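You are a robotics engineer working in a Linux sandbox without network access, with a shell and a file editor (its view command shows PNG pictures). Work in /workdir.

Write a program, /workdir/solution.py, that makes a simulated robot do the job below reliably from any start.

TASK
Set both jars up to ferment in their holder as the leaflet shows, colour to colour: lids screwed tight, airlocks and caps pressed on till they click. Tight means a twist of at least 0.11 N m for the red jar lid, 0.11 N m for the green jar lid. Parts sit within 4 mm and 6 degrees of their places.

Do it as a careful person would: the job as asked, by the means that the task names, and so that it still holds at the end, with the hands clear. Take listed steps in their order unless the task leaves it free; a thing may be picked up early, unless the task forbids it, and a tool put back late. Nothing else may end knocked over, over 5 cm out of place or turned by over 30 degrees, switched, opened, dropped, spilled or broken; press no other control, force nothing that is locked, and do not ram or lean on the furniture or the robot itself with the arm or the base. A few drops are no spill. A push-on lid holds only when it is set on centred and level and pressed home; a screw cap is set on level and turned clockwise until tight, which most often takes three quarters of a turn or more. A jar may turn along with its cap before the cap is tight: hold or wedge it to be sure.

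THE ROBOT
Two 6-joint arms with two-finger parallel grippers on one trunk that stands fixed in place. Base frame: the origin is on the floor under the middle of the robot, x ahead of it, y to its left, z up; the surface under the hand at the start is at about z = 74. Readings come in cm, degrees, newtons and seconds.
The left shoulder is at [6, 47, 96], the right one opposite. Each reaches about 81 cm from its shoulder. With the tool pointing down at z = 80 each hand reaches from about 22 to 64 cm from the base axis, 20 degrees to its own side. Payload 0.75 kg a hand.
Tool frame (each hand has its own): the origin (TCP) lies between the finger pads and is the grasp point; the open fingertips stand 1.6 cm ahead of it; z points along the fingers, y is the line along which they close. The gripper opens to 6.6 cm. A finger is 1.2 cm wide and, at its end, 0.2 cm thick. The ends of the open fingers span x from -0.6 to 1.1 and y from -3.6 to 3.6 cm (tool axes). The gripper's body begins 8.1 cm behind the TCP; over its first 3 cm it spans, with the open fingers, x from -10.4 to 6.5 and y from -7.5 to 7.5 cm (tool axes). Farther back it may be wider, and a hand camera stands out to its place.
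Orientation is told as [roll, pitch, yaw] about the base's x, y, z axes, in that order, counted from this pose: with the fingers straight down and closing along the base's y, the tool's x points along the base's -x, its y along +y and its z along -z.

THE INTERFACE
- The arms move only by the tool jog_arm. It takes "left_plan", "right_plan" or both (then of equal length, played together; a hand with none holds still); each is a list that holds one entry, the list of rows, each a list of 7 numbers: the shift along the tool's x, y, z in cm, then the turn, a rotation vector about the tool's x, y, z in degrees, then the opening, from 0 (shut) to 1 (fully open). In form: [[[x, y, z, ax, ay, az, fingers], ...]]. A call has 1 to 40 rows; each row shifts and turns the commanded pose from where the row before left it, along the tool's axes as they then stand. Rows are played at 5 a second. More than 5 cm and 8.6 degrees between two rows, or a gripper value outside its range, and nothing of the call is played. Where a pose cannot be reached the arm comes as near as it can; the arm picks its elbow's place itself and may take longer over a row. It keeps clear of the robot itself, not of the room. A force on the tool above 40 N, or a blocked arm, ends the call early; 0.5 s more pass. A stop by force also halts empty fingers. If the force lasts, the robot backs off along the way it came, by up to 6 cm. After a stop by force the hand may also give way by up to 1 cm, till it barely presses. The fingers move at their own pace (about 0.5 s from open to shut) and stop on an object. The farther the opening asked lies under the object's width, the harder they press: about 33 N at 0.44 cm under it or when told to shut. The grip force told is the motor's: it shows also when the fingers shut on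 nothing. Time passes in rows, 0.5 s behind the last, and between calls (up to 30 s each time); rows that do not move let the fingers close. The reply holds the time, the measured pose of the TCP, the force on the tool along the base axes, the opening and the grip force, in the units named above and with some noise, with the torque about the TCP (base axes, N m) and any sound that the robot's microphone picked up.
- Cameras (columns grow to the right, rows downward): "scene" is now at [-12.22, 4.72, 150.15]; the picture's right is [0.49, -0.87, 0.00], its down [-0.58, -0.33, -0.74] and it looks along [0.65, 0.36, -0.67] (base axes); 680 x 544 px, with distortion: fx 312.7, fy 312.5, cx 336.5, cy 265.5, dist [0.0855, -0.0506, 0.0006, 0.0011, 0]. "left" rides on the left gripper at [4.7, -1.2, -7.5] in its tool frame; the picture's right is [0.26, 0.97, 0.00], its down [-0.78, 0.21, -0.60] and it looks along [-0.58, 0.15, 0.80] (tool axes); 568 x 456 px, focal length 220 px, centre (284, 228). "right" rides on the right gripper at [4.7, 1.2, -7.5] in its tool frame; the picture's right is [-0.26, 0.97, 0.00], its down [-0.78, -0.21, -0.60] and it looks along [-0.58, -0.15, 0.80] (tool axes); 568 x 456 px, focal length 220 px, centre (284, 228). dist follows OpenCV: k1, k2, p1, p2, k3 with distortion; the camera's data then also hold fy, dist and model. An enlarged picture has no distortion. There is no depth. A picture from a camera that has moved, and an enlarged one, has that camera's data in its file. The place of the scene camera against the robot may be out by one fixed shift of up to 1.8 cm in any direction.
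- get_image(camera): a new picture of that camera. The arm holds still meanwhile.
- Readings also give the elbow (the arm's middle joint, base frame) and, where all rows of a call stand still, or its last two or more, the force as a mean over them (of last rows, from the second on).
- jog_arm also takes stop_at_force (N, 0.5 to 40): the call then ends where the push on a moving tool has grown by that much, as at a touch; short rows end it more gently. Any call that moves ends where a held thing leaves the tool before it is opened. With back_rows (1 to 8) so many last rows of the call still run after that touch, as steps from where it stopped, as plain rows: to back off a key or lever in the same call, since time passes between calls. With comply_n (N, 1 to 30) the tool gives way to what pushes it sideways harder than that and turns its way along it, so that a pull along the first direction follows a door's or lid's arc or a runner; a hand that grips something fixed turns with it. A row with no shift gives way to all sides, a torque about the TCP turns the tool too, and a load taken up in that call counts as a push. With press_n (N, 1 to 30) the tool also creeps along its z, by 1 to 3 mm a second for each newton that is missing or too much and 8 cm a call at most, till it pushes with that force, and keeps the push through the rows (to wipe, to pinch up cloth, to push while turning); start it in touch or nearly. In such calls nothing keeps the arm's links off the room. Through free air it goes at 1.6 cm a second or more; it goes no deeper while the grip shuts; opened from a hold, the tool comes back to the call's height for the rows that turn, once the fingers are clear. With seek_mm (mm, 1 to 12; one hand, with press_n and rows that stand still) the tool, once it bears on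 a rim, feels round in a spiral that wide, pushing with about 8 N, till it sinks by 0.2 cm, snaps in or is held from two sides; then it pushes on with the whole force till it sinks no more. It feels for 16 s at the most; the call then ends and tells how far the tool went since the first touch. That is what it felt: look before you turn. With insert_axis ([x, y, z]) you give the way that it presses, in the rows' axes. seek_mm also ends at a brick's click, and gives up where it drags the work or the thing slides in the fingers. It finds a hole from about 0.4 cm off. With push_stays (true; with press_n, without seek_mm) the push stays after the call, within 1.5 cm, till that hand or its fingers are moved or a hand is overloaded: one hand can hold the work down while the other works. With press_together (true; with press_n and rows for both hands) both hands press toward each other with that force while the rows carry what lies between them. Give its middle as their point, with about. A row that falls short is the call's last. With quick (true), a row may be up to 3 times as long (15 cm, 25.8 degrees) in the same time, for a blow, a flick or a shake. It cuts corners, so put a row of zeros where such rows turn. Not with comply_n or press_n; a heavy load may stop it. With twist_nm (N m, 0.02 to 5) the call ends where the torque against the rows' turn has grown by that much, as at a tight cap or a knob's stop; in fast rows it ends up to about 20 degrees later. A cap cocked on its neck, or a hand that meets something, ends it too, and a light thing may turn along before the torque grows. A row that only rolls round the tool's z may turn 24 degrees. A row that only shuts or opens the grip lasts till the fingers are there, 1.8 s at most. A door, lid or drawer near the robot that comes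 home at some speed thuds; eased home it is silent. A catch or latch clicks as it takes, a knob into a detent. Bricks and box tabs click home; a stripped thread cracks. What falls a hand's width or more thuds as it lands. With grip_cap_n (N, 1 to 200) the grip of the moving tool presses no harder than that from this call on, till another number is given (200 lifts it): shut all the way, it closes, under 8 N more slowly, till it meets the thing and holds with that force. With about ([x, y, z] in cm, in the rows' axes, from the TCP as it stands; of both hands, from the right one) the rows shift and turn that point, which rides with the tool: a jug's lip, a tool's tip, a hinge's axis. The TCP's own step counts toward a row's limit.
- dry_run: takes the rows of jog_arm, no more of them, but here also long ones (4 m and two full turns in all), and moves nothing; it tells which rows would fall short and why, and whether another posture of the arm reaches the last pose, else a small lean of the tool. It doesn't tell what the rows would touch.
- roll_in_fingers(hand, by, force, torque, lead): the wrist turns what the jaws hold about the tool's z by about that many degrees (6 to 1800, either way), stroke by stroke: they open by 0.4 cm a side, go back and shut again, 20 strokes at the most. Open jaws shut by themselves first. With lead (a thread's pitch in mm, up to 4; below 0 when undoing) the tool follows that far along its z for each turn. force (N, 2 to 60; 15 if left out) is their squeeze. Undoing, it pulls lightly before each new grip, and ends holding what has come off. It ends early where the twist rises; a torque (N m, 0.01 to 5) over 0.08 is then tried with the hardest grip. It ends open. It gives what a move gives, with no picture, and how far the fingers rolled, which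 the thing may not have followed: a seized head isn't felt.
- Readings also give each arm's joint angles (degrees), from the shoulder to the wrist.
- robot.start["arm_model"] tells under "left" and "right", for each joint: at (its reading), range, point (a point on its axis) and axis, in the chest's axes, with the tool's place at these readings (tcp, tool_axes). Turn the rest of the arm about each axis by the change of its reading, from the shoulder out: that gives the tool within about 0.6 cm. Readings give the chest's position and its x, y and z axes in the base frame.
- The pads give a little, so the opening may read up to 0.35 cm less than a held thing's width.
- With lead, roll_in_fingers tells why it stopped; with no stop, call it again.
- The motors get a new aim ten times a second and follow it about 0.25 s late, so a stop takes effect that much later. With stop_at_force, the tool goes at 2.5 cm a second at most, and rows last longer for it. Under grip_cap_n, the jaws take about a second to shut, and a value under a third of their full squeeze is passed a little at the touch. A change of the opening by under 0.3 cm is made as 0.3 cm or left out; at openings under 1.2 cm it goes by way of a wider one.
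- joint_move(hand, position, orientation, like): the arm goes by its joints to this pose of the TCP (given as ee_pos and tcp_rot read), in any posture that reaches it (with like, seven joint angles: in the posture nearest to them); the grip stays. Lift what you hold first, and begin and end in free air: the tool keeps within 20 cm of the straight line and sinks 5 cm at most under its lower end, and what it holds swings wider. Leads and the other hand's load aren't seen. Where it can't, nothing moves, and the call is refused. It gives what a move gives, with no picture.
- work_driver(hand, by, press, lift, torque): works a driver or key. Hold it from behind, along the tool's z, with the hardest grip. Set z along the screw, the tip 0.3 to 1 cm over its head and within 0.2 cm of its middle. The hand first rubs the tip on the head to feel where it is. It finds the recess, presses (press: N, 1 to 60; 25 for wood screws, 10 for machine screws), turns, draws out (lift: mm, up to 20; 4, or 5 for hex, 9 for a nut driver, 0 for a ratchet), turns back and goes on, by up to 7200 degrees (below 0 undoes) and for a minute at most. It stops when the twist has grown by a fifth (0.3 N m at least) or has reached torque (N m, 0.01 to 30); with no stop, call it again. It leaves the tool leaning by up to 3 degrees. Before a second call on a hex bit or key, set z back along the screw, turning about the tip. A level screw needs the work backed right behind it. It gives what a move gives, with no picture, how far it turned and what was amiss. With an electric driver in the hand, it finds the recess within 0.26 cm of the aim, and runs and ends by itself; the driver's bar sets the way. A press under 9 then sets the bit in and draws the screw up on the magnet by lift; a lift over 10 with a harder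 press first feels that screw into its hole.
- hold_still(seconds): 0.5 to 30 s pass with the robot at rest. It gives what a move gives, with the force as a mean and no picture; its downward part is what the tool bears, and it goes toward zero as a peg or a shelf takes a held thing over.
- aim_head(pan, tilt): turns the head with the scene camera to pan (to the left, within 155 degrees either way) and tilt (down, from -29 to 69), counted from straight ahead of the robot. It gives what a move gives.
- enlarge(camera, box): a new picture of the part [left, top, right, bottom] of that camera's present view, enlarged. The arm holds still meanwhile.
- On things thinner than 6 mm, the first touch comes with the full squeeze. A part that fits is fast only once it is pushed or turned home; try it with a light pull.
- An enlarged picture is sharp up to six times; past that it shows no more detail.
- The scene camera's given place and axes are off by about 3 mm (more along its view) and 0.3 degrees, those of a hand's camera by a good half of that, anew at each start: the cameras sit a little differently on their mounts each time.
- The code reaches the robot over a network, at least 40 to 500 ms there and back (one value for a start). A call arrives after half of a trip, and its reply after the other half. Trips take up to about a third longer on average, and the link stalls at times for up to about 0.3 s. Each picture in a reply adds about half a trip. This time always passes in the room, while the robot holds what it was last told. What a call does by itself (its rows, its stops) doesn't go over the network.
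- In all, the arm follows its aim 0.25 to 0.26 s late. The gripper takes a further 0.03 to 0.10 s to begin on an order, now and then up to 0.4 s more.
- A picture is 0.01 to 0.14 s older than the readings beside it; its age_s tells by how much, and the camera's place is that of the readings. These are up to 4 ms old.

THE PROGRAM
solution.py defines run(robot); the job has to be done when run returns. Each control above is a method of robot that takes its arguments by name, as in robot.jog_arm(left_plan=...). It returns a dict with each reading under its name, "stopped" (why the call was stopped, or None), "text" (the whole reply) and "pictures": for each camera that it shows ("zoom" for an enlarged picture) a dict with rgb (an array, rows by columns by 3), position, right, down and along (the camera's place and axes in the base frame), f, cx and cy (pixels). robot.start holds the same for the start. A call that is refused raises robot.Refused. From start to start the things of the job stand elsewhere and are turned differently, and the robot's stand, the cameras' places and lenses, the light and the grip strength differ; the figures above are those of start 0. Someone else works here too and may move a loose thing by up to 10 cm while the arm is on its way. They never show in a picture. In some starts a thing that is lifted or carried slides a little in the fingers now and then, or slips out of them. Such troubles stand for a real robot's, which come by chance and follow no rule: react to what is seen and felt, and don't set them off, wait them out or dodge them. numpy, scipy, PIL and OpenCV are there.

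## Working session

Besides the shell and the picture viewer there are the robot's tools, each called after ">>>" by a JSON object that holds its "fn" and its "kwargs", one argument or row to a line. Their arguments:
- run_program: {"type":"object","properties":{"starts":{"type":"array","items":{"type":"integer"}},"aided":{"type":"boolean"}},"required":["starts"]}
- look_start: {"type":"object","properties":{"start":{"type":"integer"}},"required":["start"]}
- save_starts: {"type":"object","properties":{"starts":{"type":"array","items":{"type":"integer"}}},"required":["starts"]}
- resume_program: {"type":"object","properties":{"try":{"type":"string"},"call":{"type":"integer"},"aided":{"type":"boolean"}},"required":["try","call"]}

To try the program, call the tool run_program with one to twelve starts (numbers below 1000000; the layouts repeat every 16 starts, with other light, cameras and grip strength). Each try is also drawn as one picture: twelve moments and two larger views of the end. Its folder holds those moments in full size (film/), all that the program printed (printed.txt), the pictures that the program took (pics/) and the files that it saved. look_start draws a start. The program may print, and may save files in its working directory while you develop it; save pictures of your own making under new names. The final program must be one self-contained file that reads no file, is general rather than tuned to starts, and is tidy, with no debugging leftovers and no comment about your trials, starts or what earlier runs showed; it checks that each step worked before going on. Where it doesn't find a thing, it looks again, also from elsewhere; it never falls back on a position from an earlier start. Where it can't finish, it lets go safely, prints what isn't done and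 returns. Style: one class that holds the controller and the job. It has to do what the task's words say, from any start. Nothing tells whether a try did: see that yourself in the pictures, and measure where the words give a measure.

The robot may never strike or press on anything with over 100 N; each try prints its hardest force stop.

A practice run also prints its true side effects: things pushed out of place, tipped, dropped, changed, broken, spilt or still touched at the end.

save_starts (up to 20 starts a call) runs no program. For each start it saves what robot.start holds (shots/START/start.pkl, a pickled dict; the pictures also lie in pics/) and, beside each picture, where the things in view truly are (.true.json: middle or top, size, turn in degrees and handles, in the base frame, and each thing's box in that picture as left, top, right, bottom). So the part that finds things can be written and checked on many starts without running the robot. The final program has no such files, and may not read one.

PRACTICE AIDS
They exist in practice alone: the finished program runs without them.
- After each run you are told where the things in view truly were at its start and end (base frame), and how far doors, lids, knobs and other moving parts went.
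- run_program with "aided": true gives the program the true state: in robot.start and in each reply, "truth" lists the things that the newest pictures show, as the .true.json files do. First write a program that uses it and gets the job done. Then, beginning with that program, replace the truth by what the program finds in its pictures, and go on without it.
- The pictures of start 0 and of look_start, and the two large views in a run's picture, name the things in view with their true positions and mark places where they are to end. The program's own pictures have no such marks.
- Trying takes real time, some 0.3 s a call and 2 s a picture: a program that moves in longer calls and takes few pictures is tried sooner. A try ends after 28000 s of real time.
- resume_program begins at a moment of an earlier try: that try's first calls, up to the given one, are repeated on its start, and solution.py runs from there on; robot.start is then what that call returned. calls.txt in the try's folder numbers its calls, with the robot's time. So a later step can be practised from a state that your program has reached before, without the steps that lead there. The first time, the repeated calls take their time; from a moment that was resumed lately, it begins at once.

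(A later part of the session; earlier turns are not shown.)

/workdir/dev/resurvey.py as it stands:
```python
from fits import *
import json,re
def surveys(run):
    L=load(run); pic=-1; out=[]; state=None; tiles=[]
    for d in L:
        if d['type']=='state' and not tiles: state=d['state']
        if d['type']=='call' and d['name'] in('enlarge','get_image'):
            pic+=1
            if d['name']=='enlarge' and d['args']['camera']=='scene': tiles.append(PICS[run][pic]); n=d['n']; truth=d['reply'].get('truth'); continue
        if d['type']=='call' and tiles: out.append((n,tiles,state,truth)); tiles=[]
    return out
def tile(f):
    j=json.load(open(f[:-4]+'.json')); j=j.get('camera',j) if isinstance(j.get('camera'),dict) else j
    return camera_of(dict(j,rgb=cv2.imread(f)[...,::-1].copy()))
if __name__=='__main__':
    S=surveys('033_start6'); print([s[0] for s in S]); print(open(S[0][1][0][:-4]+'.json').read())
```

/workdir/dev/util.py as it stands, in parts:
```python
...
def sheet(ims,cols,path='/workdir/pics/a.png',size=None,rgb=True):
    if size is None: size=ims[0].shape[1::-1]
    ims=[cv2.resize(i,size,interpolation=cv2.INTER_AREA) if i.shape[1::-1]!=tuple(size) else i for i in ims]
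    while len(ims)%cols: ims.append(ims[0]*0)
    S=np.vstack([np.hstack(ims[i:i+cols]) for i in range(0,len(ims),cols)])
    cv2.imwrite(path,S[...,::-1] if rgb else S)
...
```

>>> {"fn": "run_program", "kwargs": {
  "starts": [146,147,149,150,151,152,153,154,155,156,157,158]
}}

```text
start 146: the program ran to its end; ended at 1368 s after 751 calls; force stops 0; side effects: none; picture: runs/061_start146/film.png
truly, at the start (base frame, cm): jar holder middle [50.3, 7.4, 75.5], turned -110.0 degrees; beet jar middle [35.9, 1.2, 79.7], turned -162.0 degrees; glass weight middle [37.5, 36.4, 75.4], turned 26.0 degrees; airlock float middle [38.2, 18.2, 75.6], turned 65.0 degrees; bean jar middle [33.6, 25.7, 79.7], turned 151.0 degrees; glass weight middle [57.6, 27.4, 75.4], turned 23.0 degrees; airlock float middle [28.5, -20.8, 75.6], turned -147.0 degrees; red jar lid middle [45.9, 28.5, 75.4], turned 69.0 degrees; red airlock middle [60.9, -19.1, 75.6], turned -115.0 degrees; red airlock cap middle [39.0, -9.0, 74.6], turned -103.0 degrees; green jar lid middle [28.8, 16.0, 75.4], turned 165.0 degrees; green airlock middle [46.5, -11.9, 75.6], turned 79.0 degrees; green airlock cap middle [26.7, 3.7, 74.6], turned 54.0 degrees; drying block middle [53.0, -17.5, 75.0], turned -90.0 degrees; square slider middle [41.0, 46.5, 75.5], turned -96.0 degrees; hub nut middle [31.5, 48.0, 74.8], turned 0.0 degrees
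truly, at the end (base frame, cm): jar holder middle [50.0, 7.5, 75.5], turned -111.0 degrees; beet jar middle [51.9, 12.6, 80.5], turned 44.0 degrees; glass weight middle [51.8, 12.7, 84.4], turned -88.0 degrees; airlock float middle [47.9, 2.3, 90.8], turned 131.0 degrees; bean jar middle [47.9, 2.3, 80.5], turned 84.0 degrees; glass weight middle [47.9, 2.4, 84.4], turned -89.0 degrees; red jar lid middle [51.9, 12.6, 86.5], turned 106.0 degrees; red airlock middle [51.9, 12.6, 89.8], turned 126.0 degrees; red airlock cap middle [51.9, 12.6, 93.1], turned -79.0 degrees; green jar lid middle [47.9, 2.3, 86.5], turned -52.0 degrees; green airlock middle [47.9, 2.3, 89.8], turned 179.0 degrees; green airlock cap middle [47.9, 2.3, 93.1], turned 127.0 degrees; lock peg middle [31.5, 56.0, 76.1], turned -90.0 degrees; hub nut middle [31.5, 48.0, 74.8], turned 0.0 degrees; square slider middle [41.0, 54.5, 75.5], turned -86.0 degrees; square slider middle [41.0, 46.5, 75.5], turned -96.0 degrees
Trouble: the weight is not between the fingers
Both jars are set up.

start 147: the program ran to its end; ended at 1423 s after 687 calls; force stops 0; side effects: none; picture: runs/061_start147/film.png
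truly, at the start (base frame, cm): jar holder middle [46.3, 7.7, 75.5], turned 155.0 degrees; beet jar middle [53.0, 26.8, 79.7], turned 33.0 degrees; glass weight middle [24.3, 24.0, 75.4], turned -150.0 degrees; airlock float middle [33.8, -14.7, 75.6], turned -175.0 degrees; bean jar middle [69.8, 39.4, 79.7], turned -128.0 degrees; glass weight middle [43.2, 24.0, 75.4], turned 113.0 degrees; airlock float middle [46.5, -12.7, 75.6], turned 167.0 degrees; red jar lid middle [33.9, 23.3, 75.4], turned 134.0 degrees; red airlock middle [44.0, -18.5, 75.6], turned 166.0 degrees; red airlock cap middle [27.7, 0.4, 74.6], turned -36.0 degrees; green jar lid middle [35.5, 38.9, 75.4], turned 33.0 degrees; green airlock middle [33.1, -20.8, 75.6], turned 142.0 degrees; green airlock cap middle [38.7, -6.0, 74.6], turned 46.0 degrees; drying block middle [53.0, -12.5, 75.0], turned -90.0 degrees; leaflet middle [70.5, 2.6, 87.3], turned -89.0 degrees
truly, at the end (base frame, cm): jar holder middle [46.2, 7.8, 75.5], turned 154.0 degrees; beet jar middle [51.1, 5.5, 80.5], turned -68.0 degrees; glass weight middle [41.0, 10.2, 84.4], turned -170.0 degrees; airlock float middle [51.0, 5.6, 90.8], turned -152.0 degrees; bean jar middle [41.1, 10.2, 80.5], turned 97.0 degrees; glass weight middle [51.0, 5.4, 84.4], turned -50.0 degrees; airlock float middle [41.2, 10.2, 90.8], turned -163.0 degrees; red jar lid middle [51.1, 5.5, 86.5], turned -76.0 degrees; red airlock middle [51.1, 5.5, 89.8], turned 120.0 degrees; red airlock cap middle [51.1, 5.5, 93.1], turned 28.0 degrees; green jar lid middle [41.1, 10.2, 86.5], turned 172.0 degrees; green airlock middle [41.1, 10.2, 89.8], turned 167.0 degrees; green airlock cap middle [41.1, 10.2, 93.1], turned 57.0 degrees; lock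 peg middle [31.5, 61.0, 76.1], turned -90.0 degrees; hub nut middle [31.5, 53.0, 74.8], turned 0.0 degrees; square slider middle [41.0, 51.5, 75.5], turned -96.0 degrees
Both jars are set up.

start 149: the program ran to its end; ended at 1166 s after 639 calls; force stops 0; side effects: none; picture: runs/061_start149/film.png
truly, at the start (base frame, cm): jar holder middle [35.3, 17.0, 75.5], turned -7.0 degrees; beet jar middle [53.3, 27.2, 79.7], turned 179.0 degrees; glass weight middle [52.4, 13.9, 75.4], turned 3.0 degrees; airlock float middle [51.8, 8.3, 75.6], turned -146.0 degrees; bean jar middle [53.1, 45.5, 79.7], turned -140.0 degrees; glass weight middle [42.8, 29.2, 75.4], turned 43.0 degrees; airlock float middle [56.6, 2.4, 75.6], turned -66.0 degrees; red jar lid middle [33.6, 30.7, 75.4], turned 143.0 degrees; red airlock middle [40.8, -12.2, 75.6], turned -74.0 degrees; red airlock cap middle [33.3, 0.0, 74.6], turned -44.0 degrees; green jar lid middle [33.6, 45.6, 75.4], turned 73.0 degrees; green airlock middle [57.5, -6.5, 75.6], turned -102.0 degrees; green airlock cap middle [34.6, -12.2, 74.6], turned -85.0 degrees; drying block middle [53.0, -7.5, 75.0], turned -90.0 degrees
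truly, at the end (base frame, cm): jar holder middle [35.2, 17.2, 75.5], turned -7.0 degrees; beet jar middle [29.7, 18.0, 80.5], turned 5.0 degrees; glass weight middle [40.7, 16.7, 84.4], turned -26.0 degrees; bean jar middle [40.7, 16.6, 80.5], turned 96.0 degrees; glass weight middle [29.7, 17.9, 84.4], turned -69.0 degrees; red jar lid middle [29.7, 18.0, 86.5], turned -100.0 degrees; red airlock middle [29.7, 18.0, 89.8], turned 96.0 degrees; red airlock cap middle [29.7, 18.0, 93.1], turned -22.0 degrees; green jar lid middle [40.7, 16.6, 86.5], turned -140.0 degrees; green airlock middle [40.7, 16.6, 89.8], turned 108.0 degrees; green airlock cap middle [40.7, 16.6, 93.1], turned -62.0 degrees; hub nut middle [31.5, 58.0, 74.8], turned 0.0 degrees; lock peg middle [31.5, 66.0, 76.1], turned -90.0 degrees; square slider middle [41.0, 56.5, 75.5], turned -96.0 degrees; square slider middle [41.0, 64.5, 75.5], turned -86.0 degrees; pop lid middle [32.0, 77.5, 75.5], turned 0.0 degrees
Both jars are set up.

start 150: the program ran to its end; ended at 1365 s after 829 calls; force stops 0; side effects: none; picture: runs/061_start150/film.png
truly, at the start (base frame, cm): jar holder middle [45.6, 7.6, 75.5], turned 96.0 degrees; beet jar middle [41.9, 29.3, 79.7], turned -156.0 degrees; glass weight middle [29.2, 1.8, 75.4], turned -146.0 degrees; airlock float middle [33.6, 21.6, 75.6], turned -173.0 degrees; bean jar middle [55.9, 40.7, 79.7], turned 161.0 degrees; glass weight middle [41.3, 41.7, 75.4], turned -45.0 degrees; airlock float middle [35.0, -16.2, 75.6], turned -97.0 degrees; red jar lid middle [28.4, 29.6, 75.4], turned -167.0 degrees; red airlock middle [24.9, 19.7, 75.6], turned -63.0 degrees; red airlock cap middle [27.4, -8.8, 74.6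], turned -89.0 degrees; green jar lid middle [27.9, 42.9, 75.4], turned 113.0 degrees; green airlock middle [22.9, -20.5, 75.6], turned 67.0 degrees; green airlock cap middle [26.4, 9.3, 74.6], turned -47.0 degrees; drying block middle [48.0, -12.5, 75.0], turned -90.0 degrees; square slider middle [36.0, 51.5, 75.5], turned -96.0 degrees; hub nut middle [26.5, 53.0, 74.8], turned 0.0 degrees
truly, at the end (base frame, cm): jar holder middle [45.4, 7.7, 75.5], turned 95.0 degrees; beet jar middle [45.9, 2.1, 80.5], turned 118.0 degrees; glass weight middle [45.8, 2.0, 84.4], turned 148.0 degrees; airlock float middle [45.9, 2.2, 90.8], turned -123.0 degrees; bean jar middle [44.8, 13.2, 80.5], turned 34.0 degrees; glass weight middle [44.8, 13.1, 84.4], turned -119.0 degrees; red jar lid middle [45.9, 2.1, 86.5], turned -4.0 degrees; red airlock middle [45.9, 2.1, 89.8], turned 177.0 degrees; red airlock cap middle [45.9, 2.1, 93.1], turned -38.0 degrees; green jar lid middle [44.8, 13.2, 86.5], turned -108.0 degrees; green airlock middle [44.8, 13.2, 89.8], turned 123.0 degrees; green airlock cap middle [44.8, 13.2, 93.1], turned 30.0 degrees; lock peg middle [26.5, 61.0, 76.1], turned -90.0 degrees; hub nut middle [26.5, 53.0, 74.8], turned 0.0 degrees; square slider middle [36.0, 51.5, 75.5], turned -96.0 degrees; square slider middle [36.0, 59.5, 75.5], turned -86.0 degrees
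Both jars are set up.

start 151: the program ran to its end; ended at 1263 s after 678 calls; force stops 0; side effects: none; picture: runs/061_start151/film.png
truly, at the start (base frame, cm): jar holder middle [51.6, 16.8, 75.5], turned -169.0 degrees; beet jar middle [49.0, 31.8, 79.7], turned 171.0 degrees; glass weight middle [58.2, 30.9, 75.4], turned -4.0 degrees; airlock float middle [46.0, -5.9, 75.6], turned -87.0 degrees; bean jar middle [57.9, 44.5, 79.7], turned 29.0 degrees; glass weight middle [47.0, 41.6, 75.4], turned -146.0 degrees; airlock float middle [50.2, -12.6, 75.6], turned -169.0 degrees; red jar lid middle [38.7, 51.9, 75.4], turned 55.0 degrees; red airlock middle [37.0, 30.3, 75.6], turned -10.0 degrees; red airlock cap middle [33.8, -12.6, 74.6], turned -8.0 degrees; green jar lid middle [34.3, 38.8, 75.4], turned -39.0 degrees; green airlock middle [64.4, -8.4, 75.6], turned 74.0 degrees; green airlock cap middle [33.4, 10.8, 74.6], turned 14.0 degrees; drying block middle [58.0, -2.5, 75.0], turned -90.0 degrees; leaflet middle [80.8, 19.2, 87.3], turned -93.0 degrees; square slider middle [46.0, 61.5, 75.5], turned -96.0 degrees
truly, at the end (base frame, cm): jar holder middle [51.5, 16.9, 75.5], turned -169.0 degrees; beet jar middle [56.9, 18.0, 80.5], turned 22.0 degrees; glass weight middle [56.9, 18.0, 84.4], turned -141.0 degrees; airlock float middle [56.8, 18.0, 90.8], turned -63.0 degrees; bean jar middle [46.0, 15.9, 80.5], turned 121.0 degrees; glass weight middle [45.9, 15.8, 84.4], turned -69.0 degrees; red jar lid middle [56.9, 18.0, 86.5], turned 0.0 degrees; red airlock middle [56.9, 18.0, 89.8], turned 132.0 degrees; red airlock cap middle [56.9, 18.0, 93.1], turned 28.0 degrees; green jar lid middle [46.0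, 15.9, 86.5], turned -168.0 degrees; green airlock middle [46.0, 15.9, 89.8], turned 159.0 degrees; green airlock cap middle [46.0, 15.9, 93.1], turned -13.0 degrees; hub nut middle [36.5, 63.0, 74.8], turned 0.0 degrees; lock peg middle [36.5, 71.0, 76.1], turned -90.0 degrees; square slider middle [46.0, 61.5, 75.5], turned -96.0 degrees; square slider middle [46.0, 69.5, 75.5], turned -86.0 degrees
Trouble: the green lid is not where it was
Both jars are set up.

start 152: the program ran to its end; ended at 1295 s after 704 calls; force stops 0; side effects: none; picture: runs/061_start152/film.png
truly, at the start (base frame, cm): jar holder middle [52.7, 12.7, 75.5], turned 102.0 degrees; beet jar middle [57.0, 29.9, 79.7], turned 93.0 degrees; glass weight middle [46.6, 35.7, 75.4], turned 86.0 degrees; airlock float middle [55.9, -25.4, 75.6], turned -110.0 degrees; bean jar middle [38.8, 10.7, 79.7], turned -105.0 degrees; glass weight middle [47.9, 43.0, 75.4], turned -51.0 degrees; airlock float middle [37.0, -22.8, 75.6], turned 109.0 degrees; red jar lid middle [39.1, 21.9, 75.4], turned 134.0 degrees; red airlock middle [58.5, -3.3, 75.6], turned -18.0 degrees; red airlock cap middle [44.5, -3.3, 74.6], turned -63.0 degrees; green jar lid middle [34.7, 34.8, 75.4], turned -51.0 degrees; green airlock middle [40.1, -17.5, 75.6], turned -2.0 degrees; green airlock cap middle [36.7, -4.4, 74.6], turned 10.0 degrees; drying block middle [58.0, -12.5, 75.0], turned -90.0 degrees; leaflet middle [76.0, 20.3, 87.3], turned -93.0 degrees; square slider middle [46.0, 51.5, 75.5], turned -96.0 degrees
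truly, at the end (base frame, cm): jar holder middle [52.6, 12.8, 75.5], turned 102.0 degrees; beet jar middle [53.6, 7.4, 80.5], turned -103.0 degrees; glass weight middle [51.3, 18.2, 84.4], turned 22.0 degrees; bean jar middle [51.4, 18.2, 80.5], turned -171.0 degrees; glass weight middle [53.6, 7.4, 84.4], turned 124.0 degrees; red jar lid middle [53.6, 7.4, 86.5], turned 165.0 degrees; red airlock middle [53.6, 7.4, 89.8], turned -174.0 degrees; red airlock cap middle [53.6, 7.4, 93.1], turned -50.0 degrees; green jar lid middle [51.4, 18.2, 86.5], turned 92.0 degrees; green airlock middle [51.4, 18.2, 89.8], turned 102.0 degrees; green airlock cap middle [51.4, 18.2, 93.1], turned 38.0 degrees; lock peg middle [36.5, 61.0, 76.1], turned -90.0 degrees; hub nut middle [36.5, 53.0, 74.8], turned 0.0 degrees; square slider middle [46.0, 51.5, 75.5], turned -96.0 degrees; square slider middle [46.0, 59.5, 75.5], turned -86.0 degrees; pop lid middle [37.0, 72.5, 75.5], turned 0.0 degrees
Both jars are set up.

start 153: the program ran to its end; ended at 1446 s after 832 calls; force stops 0; side effects: none; picture: runs/061_start153/film.png
truly, at the start (base frame, cm): jar holder middle [58.4, 13.6, 75.5], turned -1.0 degrees; beet jar middle [42.0, 22.9, 79.7], turned 91.0 degrees; glass weight middle [43.4, -3.7, 75.4], turned 10.0 degrees; airlock float middle [55.7, -23.3, 75.6], turned -86.0 degrees; bean jar middle [60.2, 36.1, 79.7], turned 138.0 degrees; glass weight middle [49.9, 32.5, 75.4], turned -154.0 degrees; airlock float middle [39.4, -14.1, 75.6], turned 87.0 degrees; red jar lid middle [56.0, 24.2, 75.4], turned -103.0 degrees; red airlock middle [64.0, -3.1, 75.6], turned -24.0 degrees; red airlock cap middle [49.0, -10.5, 74.6], turned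 43.0 degrees; green jar lid middle [39.7, 34.5, 75.4], turned 151.0 degrees; green airlock middle [49.8, -22.7, 75.6], turned 76.0 degrees; green airlock cap middle [40.8, -25.4, 74.6], turned 159.0 degrees; drying block middle [63.0, -17.5, 75.0], turned -90.0 degrees
truly, at the end (base frame, cm): jar holder middle [58.1, 13.8, 75.5], turned -2.0 degrees; beet jar middle [52.5, 14.0, 80.5], turned 129.0 degrees; glass weight middle [63.5, 13.5, 84.4], turned -35.0 degrees; bean jar middle [63.5, 13.6, 80.5], turned 36.0 degrees; glass weight middle [52.4, 13.9, 84.4], turned -144.0 degrees; airlock float middle [63.5, 13.8, 90.8], turned 118.0 degrees; red jar lid middle [52.5, 14.0, 86.5], turned 149.0 degrees; red airlock middle [52.5, 14.0, 89.8], turned -145.0 degrees; red airlock cap middle [52.5, 14.0, 93.1], turned 68.0 degrees; green jar lid middle [63.5, 13.6, 86.5], turned -41.0 degrees; green airlock middle [63.5, 13.6, 89.8], turned 115.0 degrees; green airlock cap middle [63.5, 13.6, 93.1], turned 130.0 degrees; lock peg middle [41.5, 56.0, 76.1], turned -90.0 degrees; hub nut middle [41.5, 48.0, 74.8], turned 0.0 degrees; pop lid middle [42.0, 67.5, 75.5], turned 0.0 degrees; square slider middle [51.0, 54.5, 75.5], turned -86.0 degrees
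Trouble: the green jar is not where it was
Both jars are set up.

start 154: the program ran to its end; ended at 1409 s after 775 calls; force stops 0; side effects: none; picture: runs/061_start154/film.png
truly, at the start (base frame, cm): jar holder middle [44.1, 8.1, 75.5], turned -98.0 degrees; beet jar middle [37.0, 38.3, 79.7], turned -177.0 degrees; glass weight middle [29.4, 24.4, 75.4], turned 85.0 degrees; airlock float middle [29.9, 2.4, 75.6], turned -82.0 degrees; bean jar middle [59.5, 40.1, 79.7], turned -156.0 degrees; glass weight middle [25.9, 42.7, 75.4], turned -22.0 degrees; airlock float middle [33.7, -13.4, 75.6], turned 140.0 degrees; red jar lid middle [48.3, 26.9, 75.4], turned 146.0 degrees; red airlock middle [54.2, -14.5, 75.6], turned 165.0 degrees; red airlock cap middle [25.4, -14.7, 74.6], turned 122.0 degrees; green jar lid middle [30.0, 14.4, 75.4], turned 90.0 degrees; green airlock middle [47.0, -21.1, 75.6], turned 139.0 degrees; green airlock cap middle [63.4, -16.8, 74.6], turned 94.0 degrees; drying block middle [48.0, -12.5, 75.0], turned -90.0 degrees; leaflet middle [65.9, 10.0, 87.3], turned -90.0 degrees
truly, at the end (base frame, cm): jar holder middle [44.0, 8.1, 75.5], turned -98.0 degrees; beet jar middle [44.7, 13.6, 80.5], turned -17.0 degrees; glass weight middle [43.1, 2.6, 84.4], turned -112.0 degrees; airlock float middle [43.4, 2.8, 90.8], turned -98.0 degrees; bean jar middle [43.2, 2.7, 80.5], turned 55.0 degrees; glass weight middle [44.5, 13.6, 84.4], turned -74.0 degrees; airlock float middle [44.5, 13.6, 90.8], turned 167.0 degrees; red jar lid middle [44.7, 13.6, 86.5], turned 161.0 degrees; red airlock middle [44.7, 13.6, 89.8], turned 155.0 degrees; red airlock cap middle [44.7, 13.6, 93.1], turned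 -165.0 degrees; green jar lid middle [43.2, 2.7, 86.5], turned -138.0 degrees; green airlock middle [43.2, 2.7, 89.8], turned 147.0 degrees; green airlock cap middle [43.2, 2.7, 93.1], turned 83.0 degrees; lock peg middle [26.5, 61.0, 76.1], turned -90.0 degrees; hub nut middle [26.5, 53.0, 74.8], turned 0.0 degrees; square slider middle [36.0, 51.5, 75.5], turned -96.0 degrees
Both jars are set up.

start 155: the program ran to its end; ended at 1315 s after 735 calls; force stops 0; side effects: none; picture: runs/061_start155/film.png
truly, at the start (base frame, cm): jar holder middle [47.5, 12.0, 75.5], turned -104.0 degrees; beet jar middle [53.7, 29.6, 79.7], turned 94.0 degrees; glass weight middle [29.0, 23.4, 75.4], turned 6.0 degrees; airlock float middle [40.0, -4.3, 75.6], turned -55.0 degrees; bean jar middle [42.5, 32.6, 79.7], turned -171.0 degrees; glass weight middle [33.5, 31.3, 75.4], turned -103.0 degrees; airlock float middle [33.2, 0.5, 75.6], turned 159.0 degrees; red jar lid middle [67.1, 35.7, 75.4], turned -138.0 degrees; red airlock middle [39.5, -18.2, 75.6], turned 40.0 degrees; red airlock cap middle [27.9, 7.2, 74.6], turned -6.0 degrees; green jar lid middle [38.3, 41.6, 75.4], turned -119.0 degrees; green airlock middle [61.9, -21.7, 75.7], turned 90.0 degrees; green airlock cap middle [32.8, -6.1, 74.6], turned 82.0 degrees; drying block middle [53.5, -11.5, 75.0], turned -86.0 degrees; square slider middle [41.0, 51.5, 75.5], turned -96.0 degrees; hub nut middle [31.5, 53.0, 74.8], turned 0.0 degrees
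truly, at the end (base frame, cm): jar holder middle [47.3, 12.2, 75.5], turned -103.0 degrees; beet jar middle [48.6, 17.6, 80.5], turned -19.0 degrees; glass weight middle [46.0, 7.0, 84.4], turned -175.0 degrees; airlock float middle [46.1, 6.9, 90.8], turned -60.0 degrees; bean jar middle [46.0, 6.9, 80.5], turned 97.0 degrees; glass weight middle [48.5, 17.6, 84.4], turned 53.0 degrees; airlock float middle [48.6, 17.5, 90.8], turned -161.0 degrees; red jar lid middle [48.6, 17.6, 86.5], turned -94.0 degrees; red airlock middle [48.6, 17.6, 89.8], turned 104.0 degrees; red airlock cap middle [48.6, 17.6, 93.1], turned 64.0 degrees; green jar lid middle [46.0, 6.9, 86.5], turned -171.0 degrees; green airlock middle [46.0, 6.9, 89.8], turned 153.0 degrees; green airlock cap middle [46.0, 6.9, 93.1], turned 100.0 degrees; lock peg middle [31.5, 61.0, 76.1], turned -90.0 degrees; hub nut middle [31.5, 53.0, 74.8], turned 0.0 degrees; square slider middle [41.0, 51.5, 75.5], turned -96.0 degrees
Trouble: the green airlock is not where it was
Both jars are set up.

start 156: the program ran to its end; ended at 1384 s after 679 calls; force stops 0; side effects: none; picture: runs/061_start156/film.png
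truly, at the start (base frame, cm): jar holder middle [45.2, 9.3, 75.5], turned -75.0 degrees; beet jar middle [44.5, 30.5, 79.7], turned 102.0 degrees; glass weight middle [36.7, 42.1, 75.4], turned 115.0 degrees; airlock float middle [30.3, -16.0, 75.6], turned -61.0 degrees; bean jar middle [53.8, 26.7, 79.7], turned -104.0 degrees; glass weight middle [33.9, 31.3, 75.4], turned -9.0 degrees; airlock float middle [34.8, -12.5, 75.6], turned 142.0 degrees; red jar lid middle [31.8, 4.9, 75.4], turned -27.0 degrees; red airlock middle [35.7, -6.2, 75.6], turned 12.0 degrees; red airlock cap middle [63.7, -17.6, 74.6], turned 83.0 degrees; green jar lid middle [31.3, 14.9, 75.4], turned 143.0 degrees; green airlock middle [41.4, -18.8, 75.6], turned -58.0 degrees; green airlock cap middle [56.7, 2.3, 74.6], turned -95.0 degrees; drying block middle [53.0, -12.5, 75.0], turned -90.0 degrees; leaflet middle [72.2, 16.4, 87.3], turned -86.0 degrees
truly, at the end (base frame, cm): jar holder middle [45.2, 9.4, 75.5], turned -75.0 degrees; beet jar middle [43.7, 14.8, 80.5], turned -61.0 degrees; glass weight middle [43.6, 14.8, 84.4], turned -114.0 degrees; bean jar middle [46.5, 4.1, 80.5], turned 10.0 degrees; glass weight middle [46.4, 4.1, 84.4], turned 137.0 degrees; airlock float middle [46.5, 4.1, 90.8], turned 160.0 degrees; red jar lid middle [43.7, 14.8, 86.5], turned 16.0 degrees; red airlock middle [43.7, 14.8, 89.8], turned 154.0 degrees; red airlock cap middle [43.7, 14.8, 93.1], turned 121.0 degrees; green jar lid middle [46.5, 4.1, 86.5], turned 162.0 degrees; green airlock middle [46.5, 4.1, 89.8], turned 179.0 degrees; green airlock cap middle [46.5, 4.1, 93.1], turned -128.0 degrees; lock peg middle [31.5, 61.0, 76.1], turned -90.0 degrees; hub nut middle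 [31.5, 53.0, 74.8], turned 0.0 degrees; square slider middle [41.0, 51.5, 75.5], turned -96.0 degrees; square slider middle [41.0, 59.5, 75.5], turned -86.0 degrees
Both jars are set up.

start 157: the program ran to its end; ended at 1561 s after 749 calls; force stops 0; side effects: none; picture: runs/061_start157/film.png
truly, at the start (base frame, cm): jar holder middle [51.1, 7.7, 75.5], turned -87.0 degrees; beet jar middle [59.5, 27.9, 79.7], turned -83.0 degrees; glass weight middle [48.7, 26.1, 75.4], turned -82.0 degrees; airlock float middle [63.5, 18.0, 75.6], turned -171.0 degrees; bean jar middle [62.9, 41.5, 79.7], turned 157.0 degrees; glass weight middle [33.9, 40.0, 75.4], turned -34.0 degrees; airlock float middle [38.5, 0.3, 75.6], turned 106.0 degrees; red jar lid middle [36.7, 24.0, 75.4], turned 59.0 degrees; red airlock middle [49.5, -9.1, 75.6], turned 70.0 degrees; red airlock cap middle [38.6, -9.3, 74.6], turned -180.0 degrees; green jar lid middle [49.1, 38.8, 75.4], turned 23.0 degrees; green airlock middle [51.8, -24.4, 75.6], turned -54.0 degrees; green airlock cap middle [37.6, -19.1, 74.6], turned 143.0 degrees; drying block middle [58.0, -12.5, 75.0], turned -90.0 degrees; square slider middle [46.0, 51.5, 75.5], turned -96.0 degrees; hub nut middle [36.5, 53.0, 74.8], turned 0.0 degrees
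truly, at the end (base frame, cm): jar holder middle [51.1, 7.7, 75.5], turned -88.0 degrees; beet jar middle [50.8, 13.1, 80.5], turned 147.0 degrees; glass weight middle [51.1, 2.2, 84.4], turned 112.0 degrees; airlock float middle [51.2, 2.2, 90.8], turned -175.0 degrees; bean jar middle [51.3, 2.2, 80.5], turned -5.0 degrees; glass weight middle [50.7, 13.0, 84.4], turned 105.0 degrees; airlock float middle [50.7, 13.1, 90.8], turned 125.0 degrees; red jar lid middle [50.8, 13.1, 86.5], turned 56.0 degrees; red airlock middle [50.8, 13.1, 89.8], turned 97.0 degrees; red airlock cap middle [50.8, 13.1, 93.1], turned -157.0 degrees; green jar lid middle [51.3, 2.2, 86.5], turned -10.0 degrees; green airlock middle [51.3, 2.2, 89.8], turned 150.0 degrees; green airlock cap middle [51.3, 2.2, 93.1], turned -163.0 degrees; lock peg middle [36.5, 61.0, 76.1], turned -90.0 degrees; hub nut middle [36.5, 53.0, 74.8], turned 0.0 degrees; square slider middle [46.0, 51.5, 75.5], turned -96.0 degrees
Both jars are set up.

start 158: the program ran to its end; ended at 1766 s after 747 calls; force stops 0; side effects: none; picture: runs/061_start158/film.png
truly, at the start (base frame, cm): jar holder middle [46.3, 9.6, 75.5], turned -84.0 degrees; beet jar middle [46.2, 35.2, 79.7], turned -55.0 degrees; glass weight middle [29.8, 2.4, 75.4], turned -62.0 degrees; airlock float middle [34.6, -17.1, 75.6], turned -18.0 degrees; bean jar middle [64.6, 40.5, 79.7], turned 22.0 degrees; glass weight middle [36.3, 32.2, 75.4], turned 82.0 degrees; airlock float middle [32.0, -6.2, 75.6], turned 125.0 degrees; red jar lid middle [30.2, 43.7, 75.4], turned -103.0 degrees; red airlock middle [50.6, -22.1, 75.6], turned 119.0 degrees; red airlock cap middle [31.2, -11.8, 74.6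], turned -173.0 degrees; green jar lid middle [43.7, 26.2, 75.4], turned 179.0 degrees; green airlock middle [42.4, -7.9, 75.6], turned 166.0 degrees; green airlock cap middle [31.7, 16.8, 74.6], turned -156.0 degrees; drying block middle [53.0, -12.5, 75.0], turned -90.0 degrees; leaflet middle [71.7, 12.6, 87.3], turned -84.0 degrees
truly, at the end (base frame, cm): jar holder middle [46.1, 9.6, 75.5], turned -85.0 degrees; beet jar middle [45.6, 15.1, 80.5], turned 149.0 degrees; glass weight middle [45.6, 15.0, 84.4], turned 167.0 degrees; airlock float middle [34.6, -17.1, 75.6], turned -18.0 degrees; bean jar middle [73.7, 40.7, 77.0], turned 90.0 degrees; glass weight middle [36.3, 32.2, 75.4], turned 82.0 degrees; airlock float middle [45.5, 15.0, 90.8], turned 150.0 degrees; red jar lid middle [45.6, 15.1, 86.5], turned -164.0 degrees; red airlock middle [45.6, 15.1, 89.8], turned -173.0 degrees; red airlock cap middle [45.6, 15.1, 93.1], turned -144.0 degrees; green jar lid middle [43.7, 26.2, 75.4], turned 179.0 degrees; green airlock middle [42.4, -7.9, 75.6], turned 166.0 degrees; green airlock cap middle [31.7, 16.8, 74.6], turned -156.0 degrees; lock peg middle [31.5, 61.0, 76.1], turned -90.0 degrees; hub nut middle [31.5, 53.0, 74.8], turned 0.0 degrees; square slider middle [41.0, 51.5, 75.5], turned -96.0 degrees
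Trouble: the left arm was stopped: stopped in row 5 (left hand): the held thing left the tool; the commanded pose is now the measured one
Trouble: the green jar is not where it seemed to be
Trouble: the green jar is not where it seemed to be
Trouble: no green jar is to be seen
Trouble: no green jar is to be seen
Trouble: no green jar is to be seen
Trouble: no green jar is to be seen
Trouble: the green jar is not where it seemed to be
Not done: jar (green), weight (green), lid (green), airlock (green), float (green), cap (green)
```

```bash
cd /workdir; ls runs/061_start158 runs/061_start158/pics | head -30; grep -n "left the tool" runs/061_start158/calls.txt | cut -c1-250; sed -n '100,125p' runs/061_start158/calls.txt | cut -c1-200
```

```text
runs/061_start158:
calls.txt
film
film.png
pics
printed.txt
solution.py

runs/061_start158/pics:
000_left.json
000_left.png
000_right.json
000_right.png
000_scene.json
000_scene.png
008_scene.json
008_scene.png
009_zoom.json
009_zoom.png
010_zoom.json
010_zoom.png
011_zoom.json
011_zoom.png
012_zoom.json
012_zoom.png
013_zoom.json
013_zoom.png
014_zoom.json
014_zoom.png
018_zoom.json
100 251.6 s enlarge
101 257.3 s jog_arm
102 258.6 s hold_still
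103 258.9 s enlarge
104 266.6 s jog_arm
105 267.9 s hold_still
106 268.3 s enlarge
107 278.2 s jog_arm
108 279.2 s jog_arm
109 280.5 s hold_still
110 280.8 s enlarge
111 287.9 s jog_arm
112 289.2 s hold_still
113 289.6 s enlarge
114 297.2 s jog_arm
115 306.2 s jog_arm
116 307.5 s hold_still
117 307.8 s enlarge
118 314.1 s jog_arm
119 315.4 s hold_still
120 315.8 s enlarge
121 321.2 s jog_arm
122 322.5 s hold_still
123 322.8 s enlarge
124 327.9 s jog_arm
125 329.2 s hold_still
```

View /workdir/runs/061_start158/film.png

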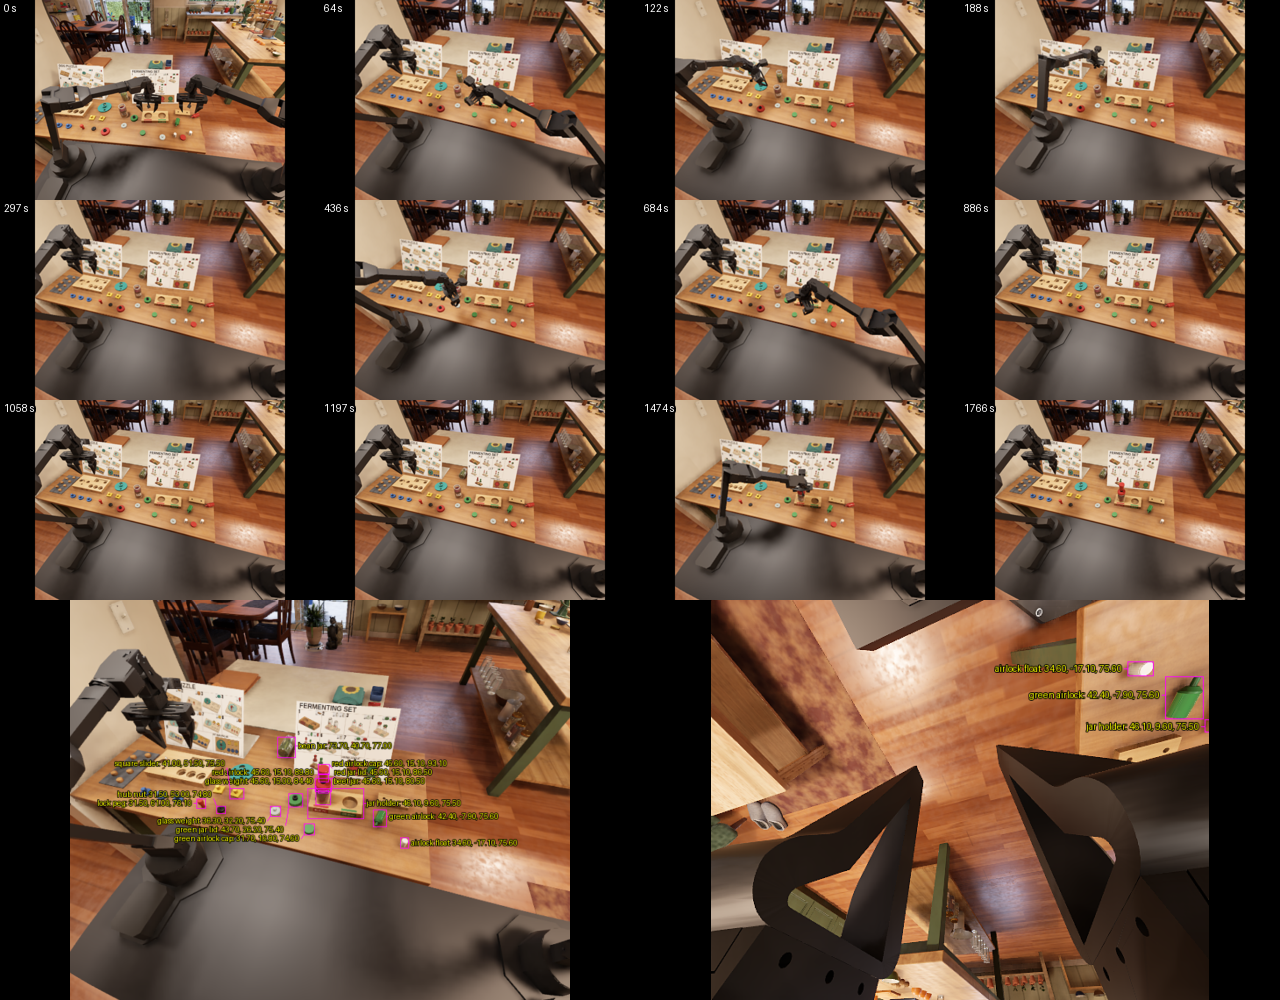

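```bash
cd /workdir && sed -n '60,100p' runs/061_start158/calls.txt | cut -c1-100 | tr '\n' ';'; ls runs/061_start158/pics | grep png | sed -n '28,52p' | tr '\n' ' '; cat dev/util.py | head -30; cat dev/t_scout.py dev/t_insp.py
```

```text
60 157.4 s hold_still;61 157.7 s enlarge;62 164.6 s jog_arm;63 171.5 s jog_arm;64 172.8 s hold_still;65 173.1 s enlarge;66 175.8 s jog_arm;67 178.3 s jog_arm;68 180.0 s jog_arm;69 182.0 s jog_arm;70 183.3 s hold_still;71 183.6 s enlarge;72 187.8 s jog_arm;73 188.8 s joint_move;74 190.2 s jog_arm;75 192.2 s jog_arm;76 198.2 s jog_arm;77 199.5 s aim_head;78 199.8 s get_image;79 200.3 s enlarge;80 200.7 s enlarge;81 201.2 s enlarge;82 201.7 s enlarge;83 202.1 s enlarge;84 202.6 s enlarge;85 207.0 s jog_arm;86 213.8 s jog_arm;87 215.1 s hold_still;88 215.4 s enlarge;89 220.8 s jog_arm;90 222.2 s hold_still;91 222.4 s enlarge;92 231.7 s jog_arm;93 233.0 s hold_still;94 233.3 s enlarge;95 240.7 s jog_arm;96 242.0 s hold_still;97 242.3 s enlarge;98 250.0 s jog_arm;99 251.3 s hold_still;100 251.6 s enlarge;091_zoom.png 100_scene.png 101_zoom.png 102_zoom.png 103_zoom.png 104_zoom.png 105_zoom.png 106_zoom.png 111_zoom.png 114_zoom.png 118_zoom.png 121_zoom.png 125_zoom.png 128_zoom.png 132_zoom.png 136_zoom.png 140_zoom.png 145_zoom.png 149_zoom.png 152_zoom.png 155_zoom.png 159_scene.png 160_zoom.png 161_zoom.png 162_zoom.png import numpy as np, cv2, pickle, json, glob
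from scipy.spatial.transform import Rotation as Rot
np.set_printoptions(precision=2,suppress=True,linewidth=200)
def proj(c,P):
    P=np.atleast_2d(P)-c['position']; z=P@c['along']; x=P@c['right']/z; y=P@c['down']/z
    if c.get('dist') is not None:
        k1,k2,p1,p2,k3=c['dist']; r2=x*x+y*y; g=1+k1*r2+k2*r2*r2+k3*r2**3
        x,y=x*g+2*p1*x*y+p2*(r2+2*x*x), y*g+p1*(r2+2*y*y)+2*p2*x*y
    return np.c_[c['f']*x+c['cx'],c.get('fy',c['f'])*y+c['cy']]
def sheet(ims,cols,path='/workdir/pics/a.png',size=None,rgb=True):
    if size is None: size=ims[0].shape[1::-1]
    ims=[cv2.resize(i,size,interpolation=cv2.INTER_AREA) if i.shape[1::-1]!=tuple(size) else i for i in ims]
    while len(ims)%cols: ims.append(ims[0]*0)
    S=np.vstack([np.hstack(ims[i:i+cols]) for i in range(0,len(ims),cols)])
    cv2.imwrite(path,S[...,::-1] if rgb else S)
def load(path):
    c=json.load(open(path[:-4]+'.json')); c={k:(np.array(v) if isinstance(v,list) else v) for k,v in c.items()}
    c['rgb']=cv2.imread(path)[...,::-1].copy(); return c
class Plot:
    def __init__(s,w,h,xl,yl,title=''):
        s.im=np.full((h,w,3),255,np.uint8); s.xl,s.yl,s.w,s.h=xl,yl,w,h
        s.line([xl[0],xl[1]],[0,0],(200,200,200),0); s.line([0,0],yl,(200,200,200),0)
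        cv2.putText(s.im,f'{title} x{xl} y{yl}',(2,12),0,.4,(0,0,0))
    def line(s,x,y,c=(0,0,255),dot=2,join=True):
        P=np.c_[(np.array(x)-s.xl[0])/(s.xl[1]-s.xl[0])*s.w,(s.yl[1]-np.array(y))/(s.yl[1]-s.yl[0])*s.h].astype(np.int32)
        if join: cv2.polylines(s.im,[P],False,c,1,cv2.LINE_AA)
        if dot:
            for p in P: cv2.circle(s.im,tuple(map(int,p)),dot,c,-1)
# replays the scouting views of a run: t_scout.py RUN lo hi kind colour
from resurvey import *
run,lo,hi,kind,colour=sys.argv[1],int(sys.argv[2]),int(sys.argv[3]),sys.argv[4],sys.argv[5]; colour=own_colour(kind,colour)
L=load(run); st=pickle.loads([d for d in L if d['type']=='state' and lo<=d['n']<=lo+2][0]['state']); job=Fermenter.__new__(Fermenter); vars(job).update(st); pic=-1; ims=[]
for d in L:
    if d['type']!='call': continue
    if d['name']=='hold_still': still=d['reply']
    if d['name'] in('enlarge','get_image'):
        pic+=1
        if lo<=d['n']<=hi and d['args']['camera']!='scene':
            f=PICS[run][pic]; j=json.load(open(f[:-4]+'.json')); j=j.get('camera',j) if isinstance(j.get('camera'),dict) else j
            job.robot=Record(hold_still=lambda **k:still,enlarge=lambda **k:dict(pictures=dict(zoom=dict(j,rgb=cv2.imread(f)[...,::-1].copy()))))
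            v=job.look(job.arms[d['args']['camera']]); w=job.world
            a=spot_from_hand(v,w,kind,colour); b=spot_from_hand(v,Record(**{**vars(w),'clutter':w.clutter[:0]}),kind,colour)
            print(d['n'],'%.2f'%a.quality,a.quality and middle(a.thing),'| no clutter %.2f'%b.quality,b.quality and middle(b.thing))
            ims.append(label(overlay(v,b.things if b.quality else []),f"{d['n']} {b.quality:.2f}"))
show(ims,4)
from fits import *
for run in sys.argv[1:]:
    L=load(run); ns=sorted({d['n'] for d in L if d['type']=='fit' and d['tries']==[1500]})
    for n in ns:
        F=[d for d in L if d['type']=='fit' and d['n']==n and d['tries']==[1500]]
        kind=F[0]['things'][0].kind; nv=len({tuple(d['cam']['q']) for d in F})
        Q=np.array([d['quality'] for d in F]).reshape(-1,nv); k=Q.mean(1).argmax(); d=F[k*nv+Q[k].argmax()]; c=middle(d['out'][0])
        T=[t for t in F[0]['truth'] if t['name'].endswith(kind)]
        t=min(T,key=lambda t:span(np.array(t['centre'])-c),default=None)
        print(run,n,kind,Q[k],'mean %.2f'%Q[k].mean(),'pitch %.0f'%pitch_of(d['out'][0]),'TRUE',t and (t['tilt'],round(span(np.array(t['centre'])-c),1)))
```

```bash
cd /workdir/dev && ls ../runs/061_start158/pics | grep png | sed -n '1,40p' | tr '\n' ' '; cat resurvey.py; python3 - <<'E'
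from util import *
P='/workdir/runs/061_start158/pics/'
import os
names=sorted(f for f in os.listdir(P) if f.endswith('png'))
sel=[f for f in names if 80<=int(f.split('_')[0])<=125 and 'scene' not in f]
print(sel)
ims=[]
for f in sel:
    im=cv2.resize(cv2.imread(P+f)[...,::-1].copy(),(400,320),interpolation=cv2.INTER_AREA); cv2.putText(im,f,(5,15),0,.5,(255,255,0)); ims.append(im)
sheet(ims,4)
E
```

```text
000_left.png 000_right.png 000_scene.png 008_scene.png 009_zoom.png 010_zoom.png 011_zoom.png 012_zoom.png 013_zoom.png 014_zoom.png 018_zoom.png 022_zoom.png 026_zoom.png 030_zoom.png 034_zoom.png 038_zoom.png 042_zoom.png 046_zoom.png 052_zoom.png 056_zoom.png 060_zoom.png 064_zoom.png 068_zoom.png 072_zoom.png 076_zoom.png 079_zoom.png 084_zoom.png 091_zoom.png 100_scene.png 101_zoom.png 102_zoom.png 103_zoom.png 104_zoom.png 105_zoom.png 106_zoom.png 111_zoom.png 114_zoom.png 118_zoom.png 121_zoom.png 125_zoom.png from fits import *
import json,re
def surveys(run):
    L=load(run); pic=-1; out=[]; state=None; tiles=[]
    for d in L:
        if d['type']=='state' and not tiles: state=d['state']
        if d['type']=='call' and d['name'] in('enlarge','get_image'):
            pic+=1
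            if d['name']=='enlarge' and d['args']['camera']=='scene': tiles.append(PICS[run][pic]); n=d['n']; truth=d['reply'].get('truth'); continue
        if d['type']=='call' and tiles: out.append((n,tiles,state,truth)); tiles=[]
    return out
def tile(f):
    j=json.load(open(f[:-4]+'.json')); j=j.get('camera',j) if isinstance(j.get('camera'),dict) else j
    return camera_of(dict(j,rgb=cv2.imread(f)[...,::-1].copy()))
if __name__=='__main__':
    S=surveys('033_start6'); print([s[0] for s in S]); print(open(S[0][1][0][:-4]+'.json').read())
['084_zoom.png', '091_zoom.png', '101_zoom.png', '102_zoom.png', '103_zoom.png', '104_zoom.png', '105_zoom.png', '106_zoom.png', '111_zoom.png', '114_zoom.png', '118_zoom.png', '121_zoom.png', '125_zoom.png']
```

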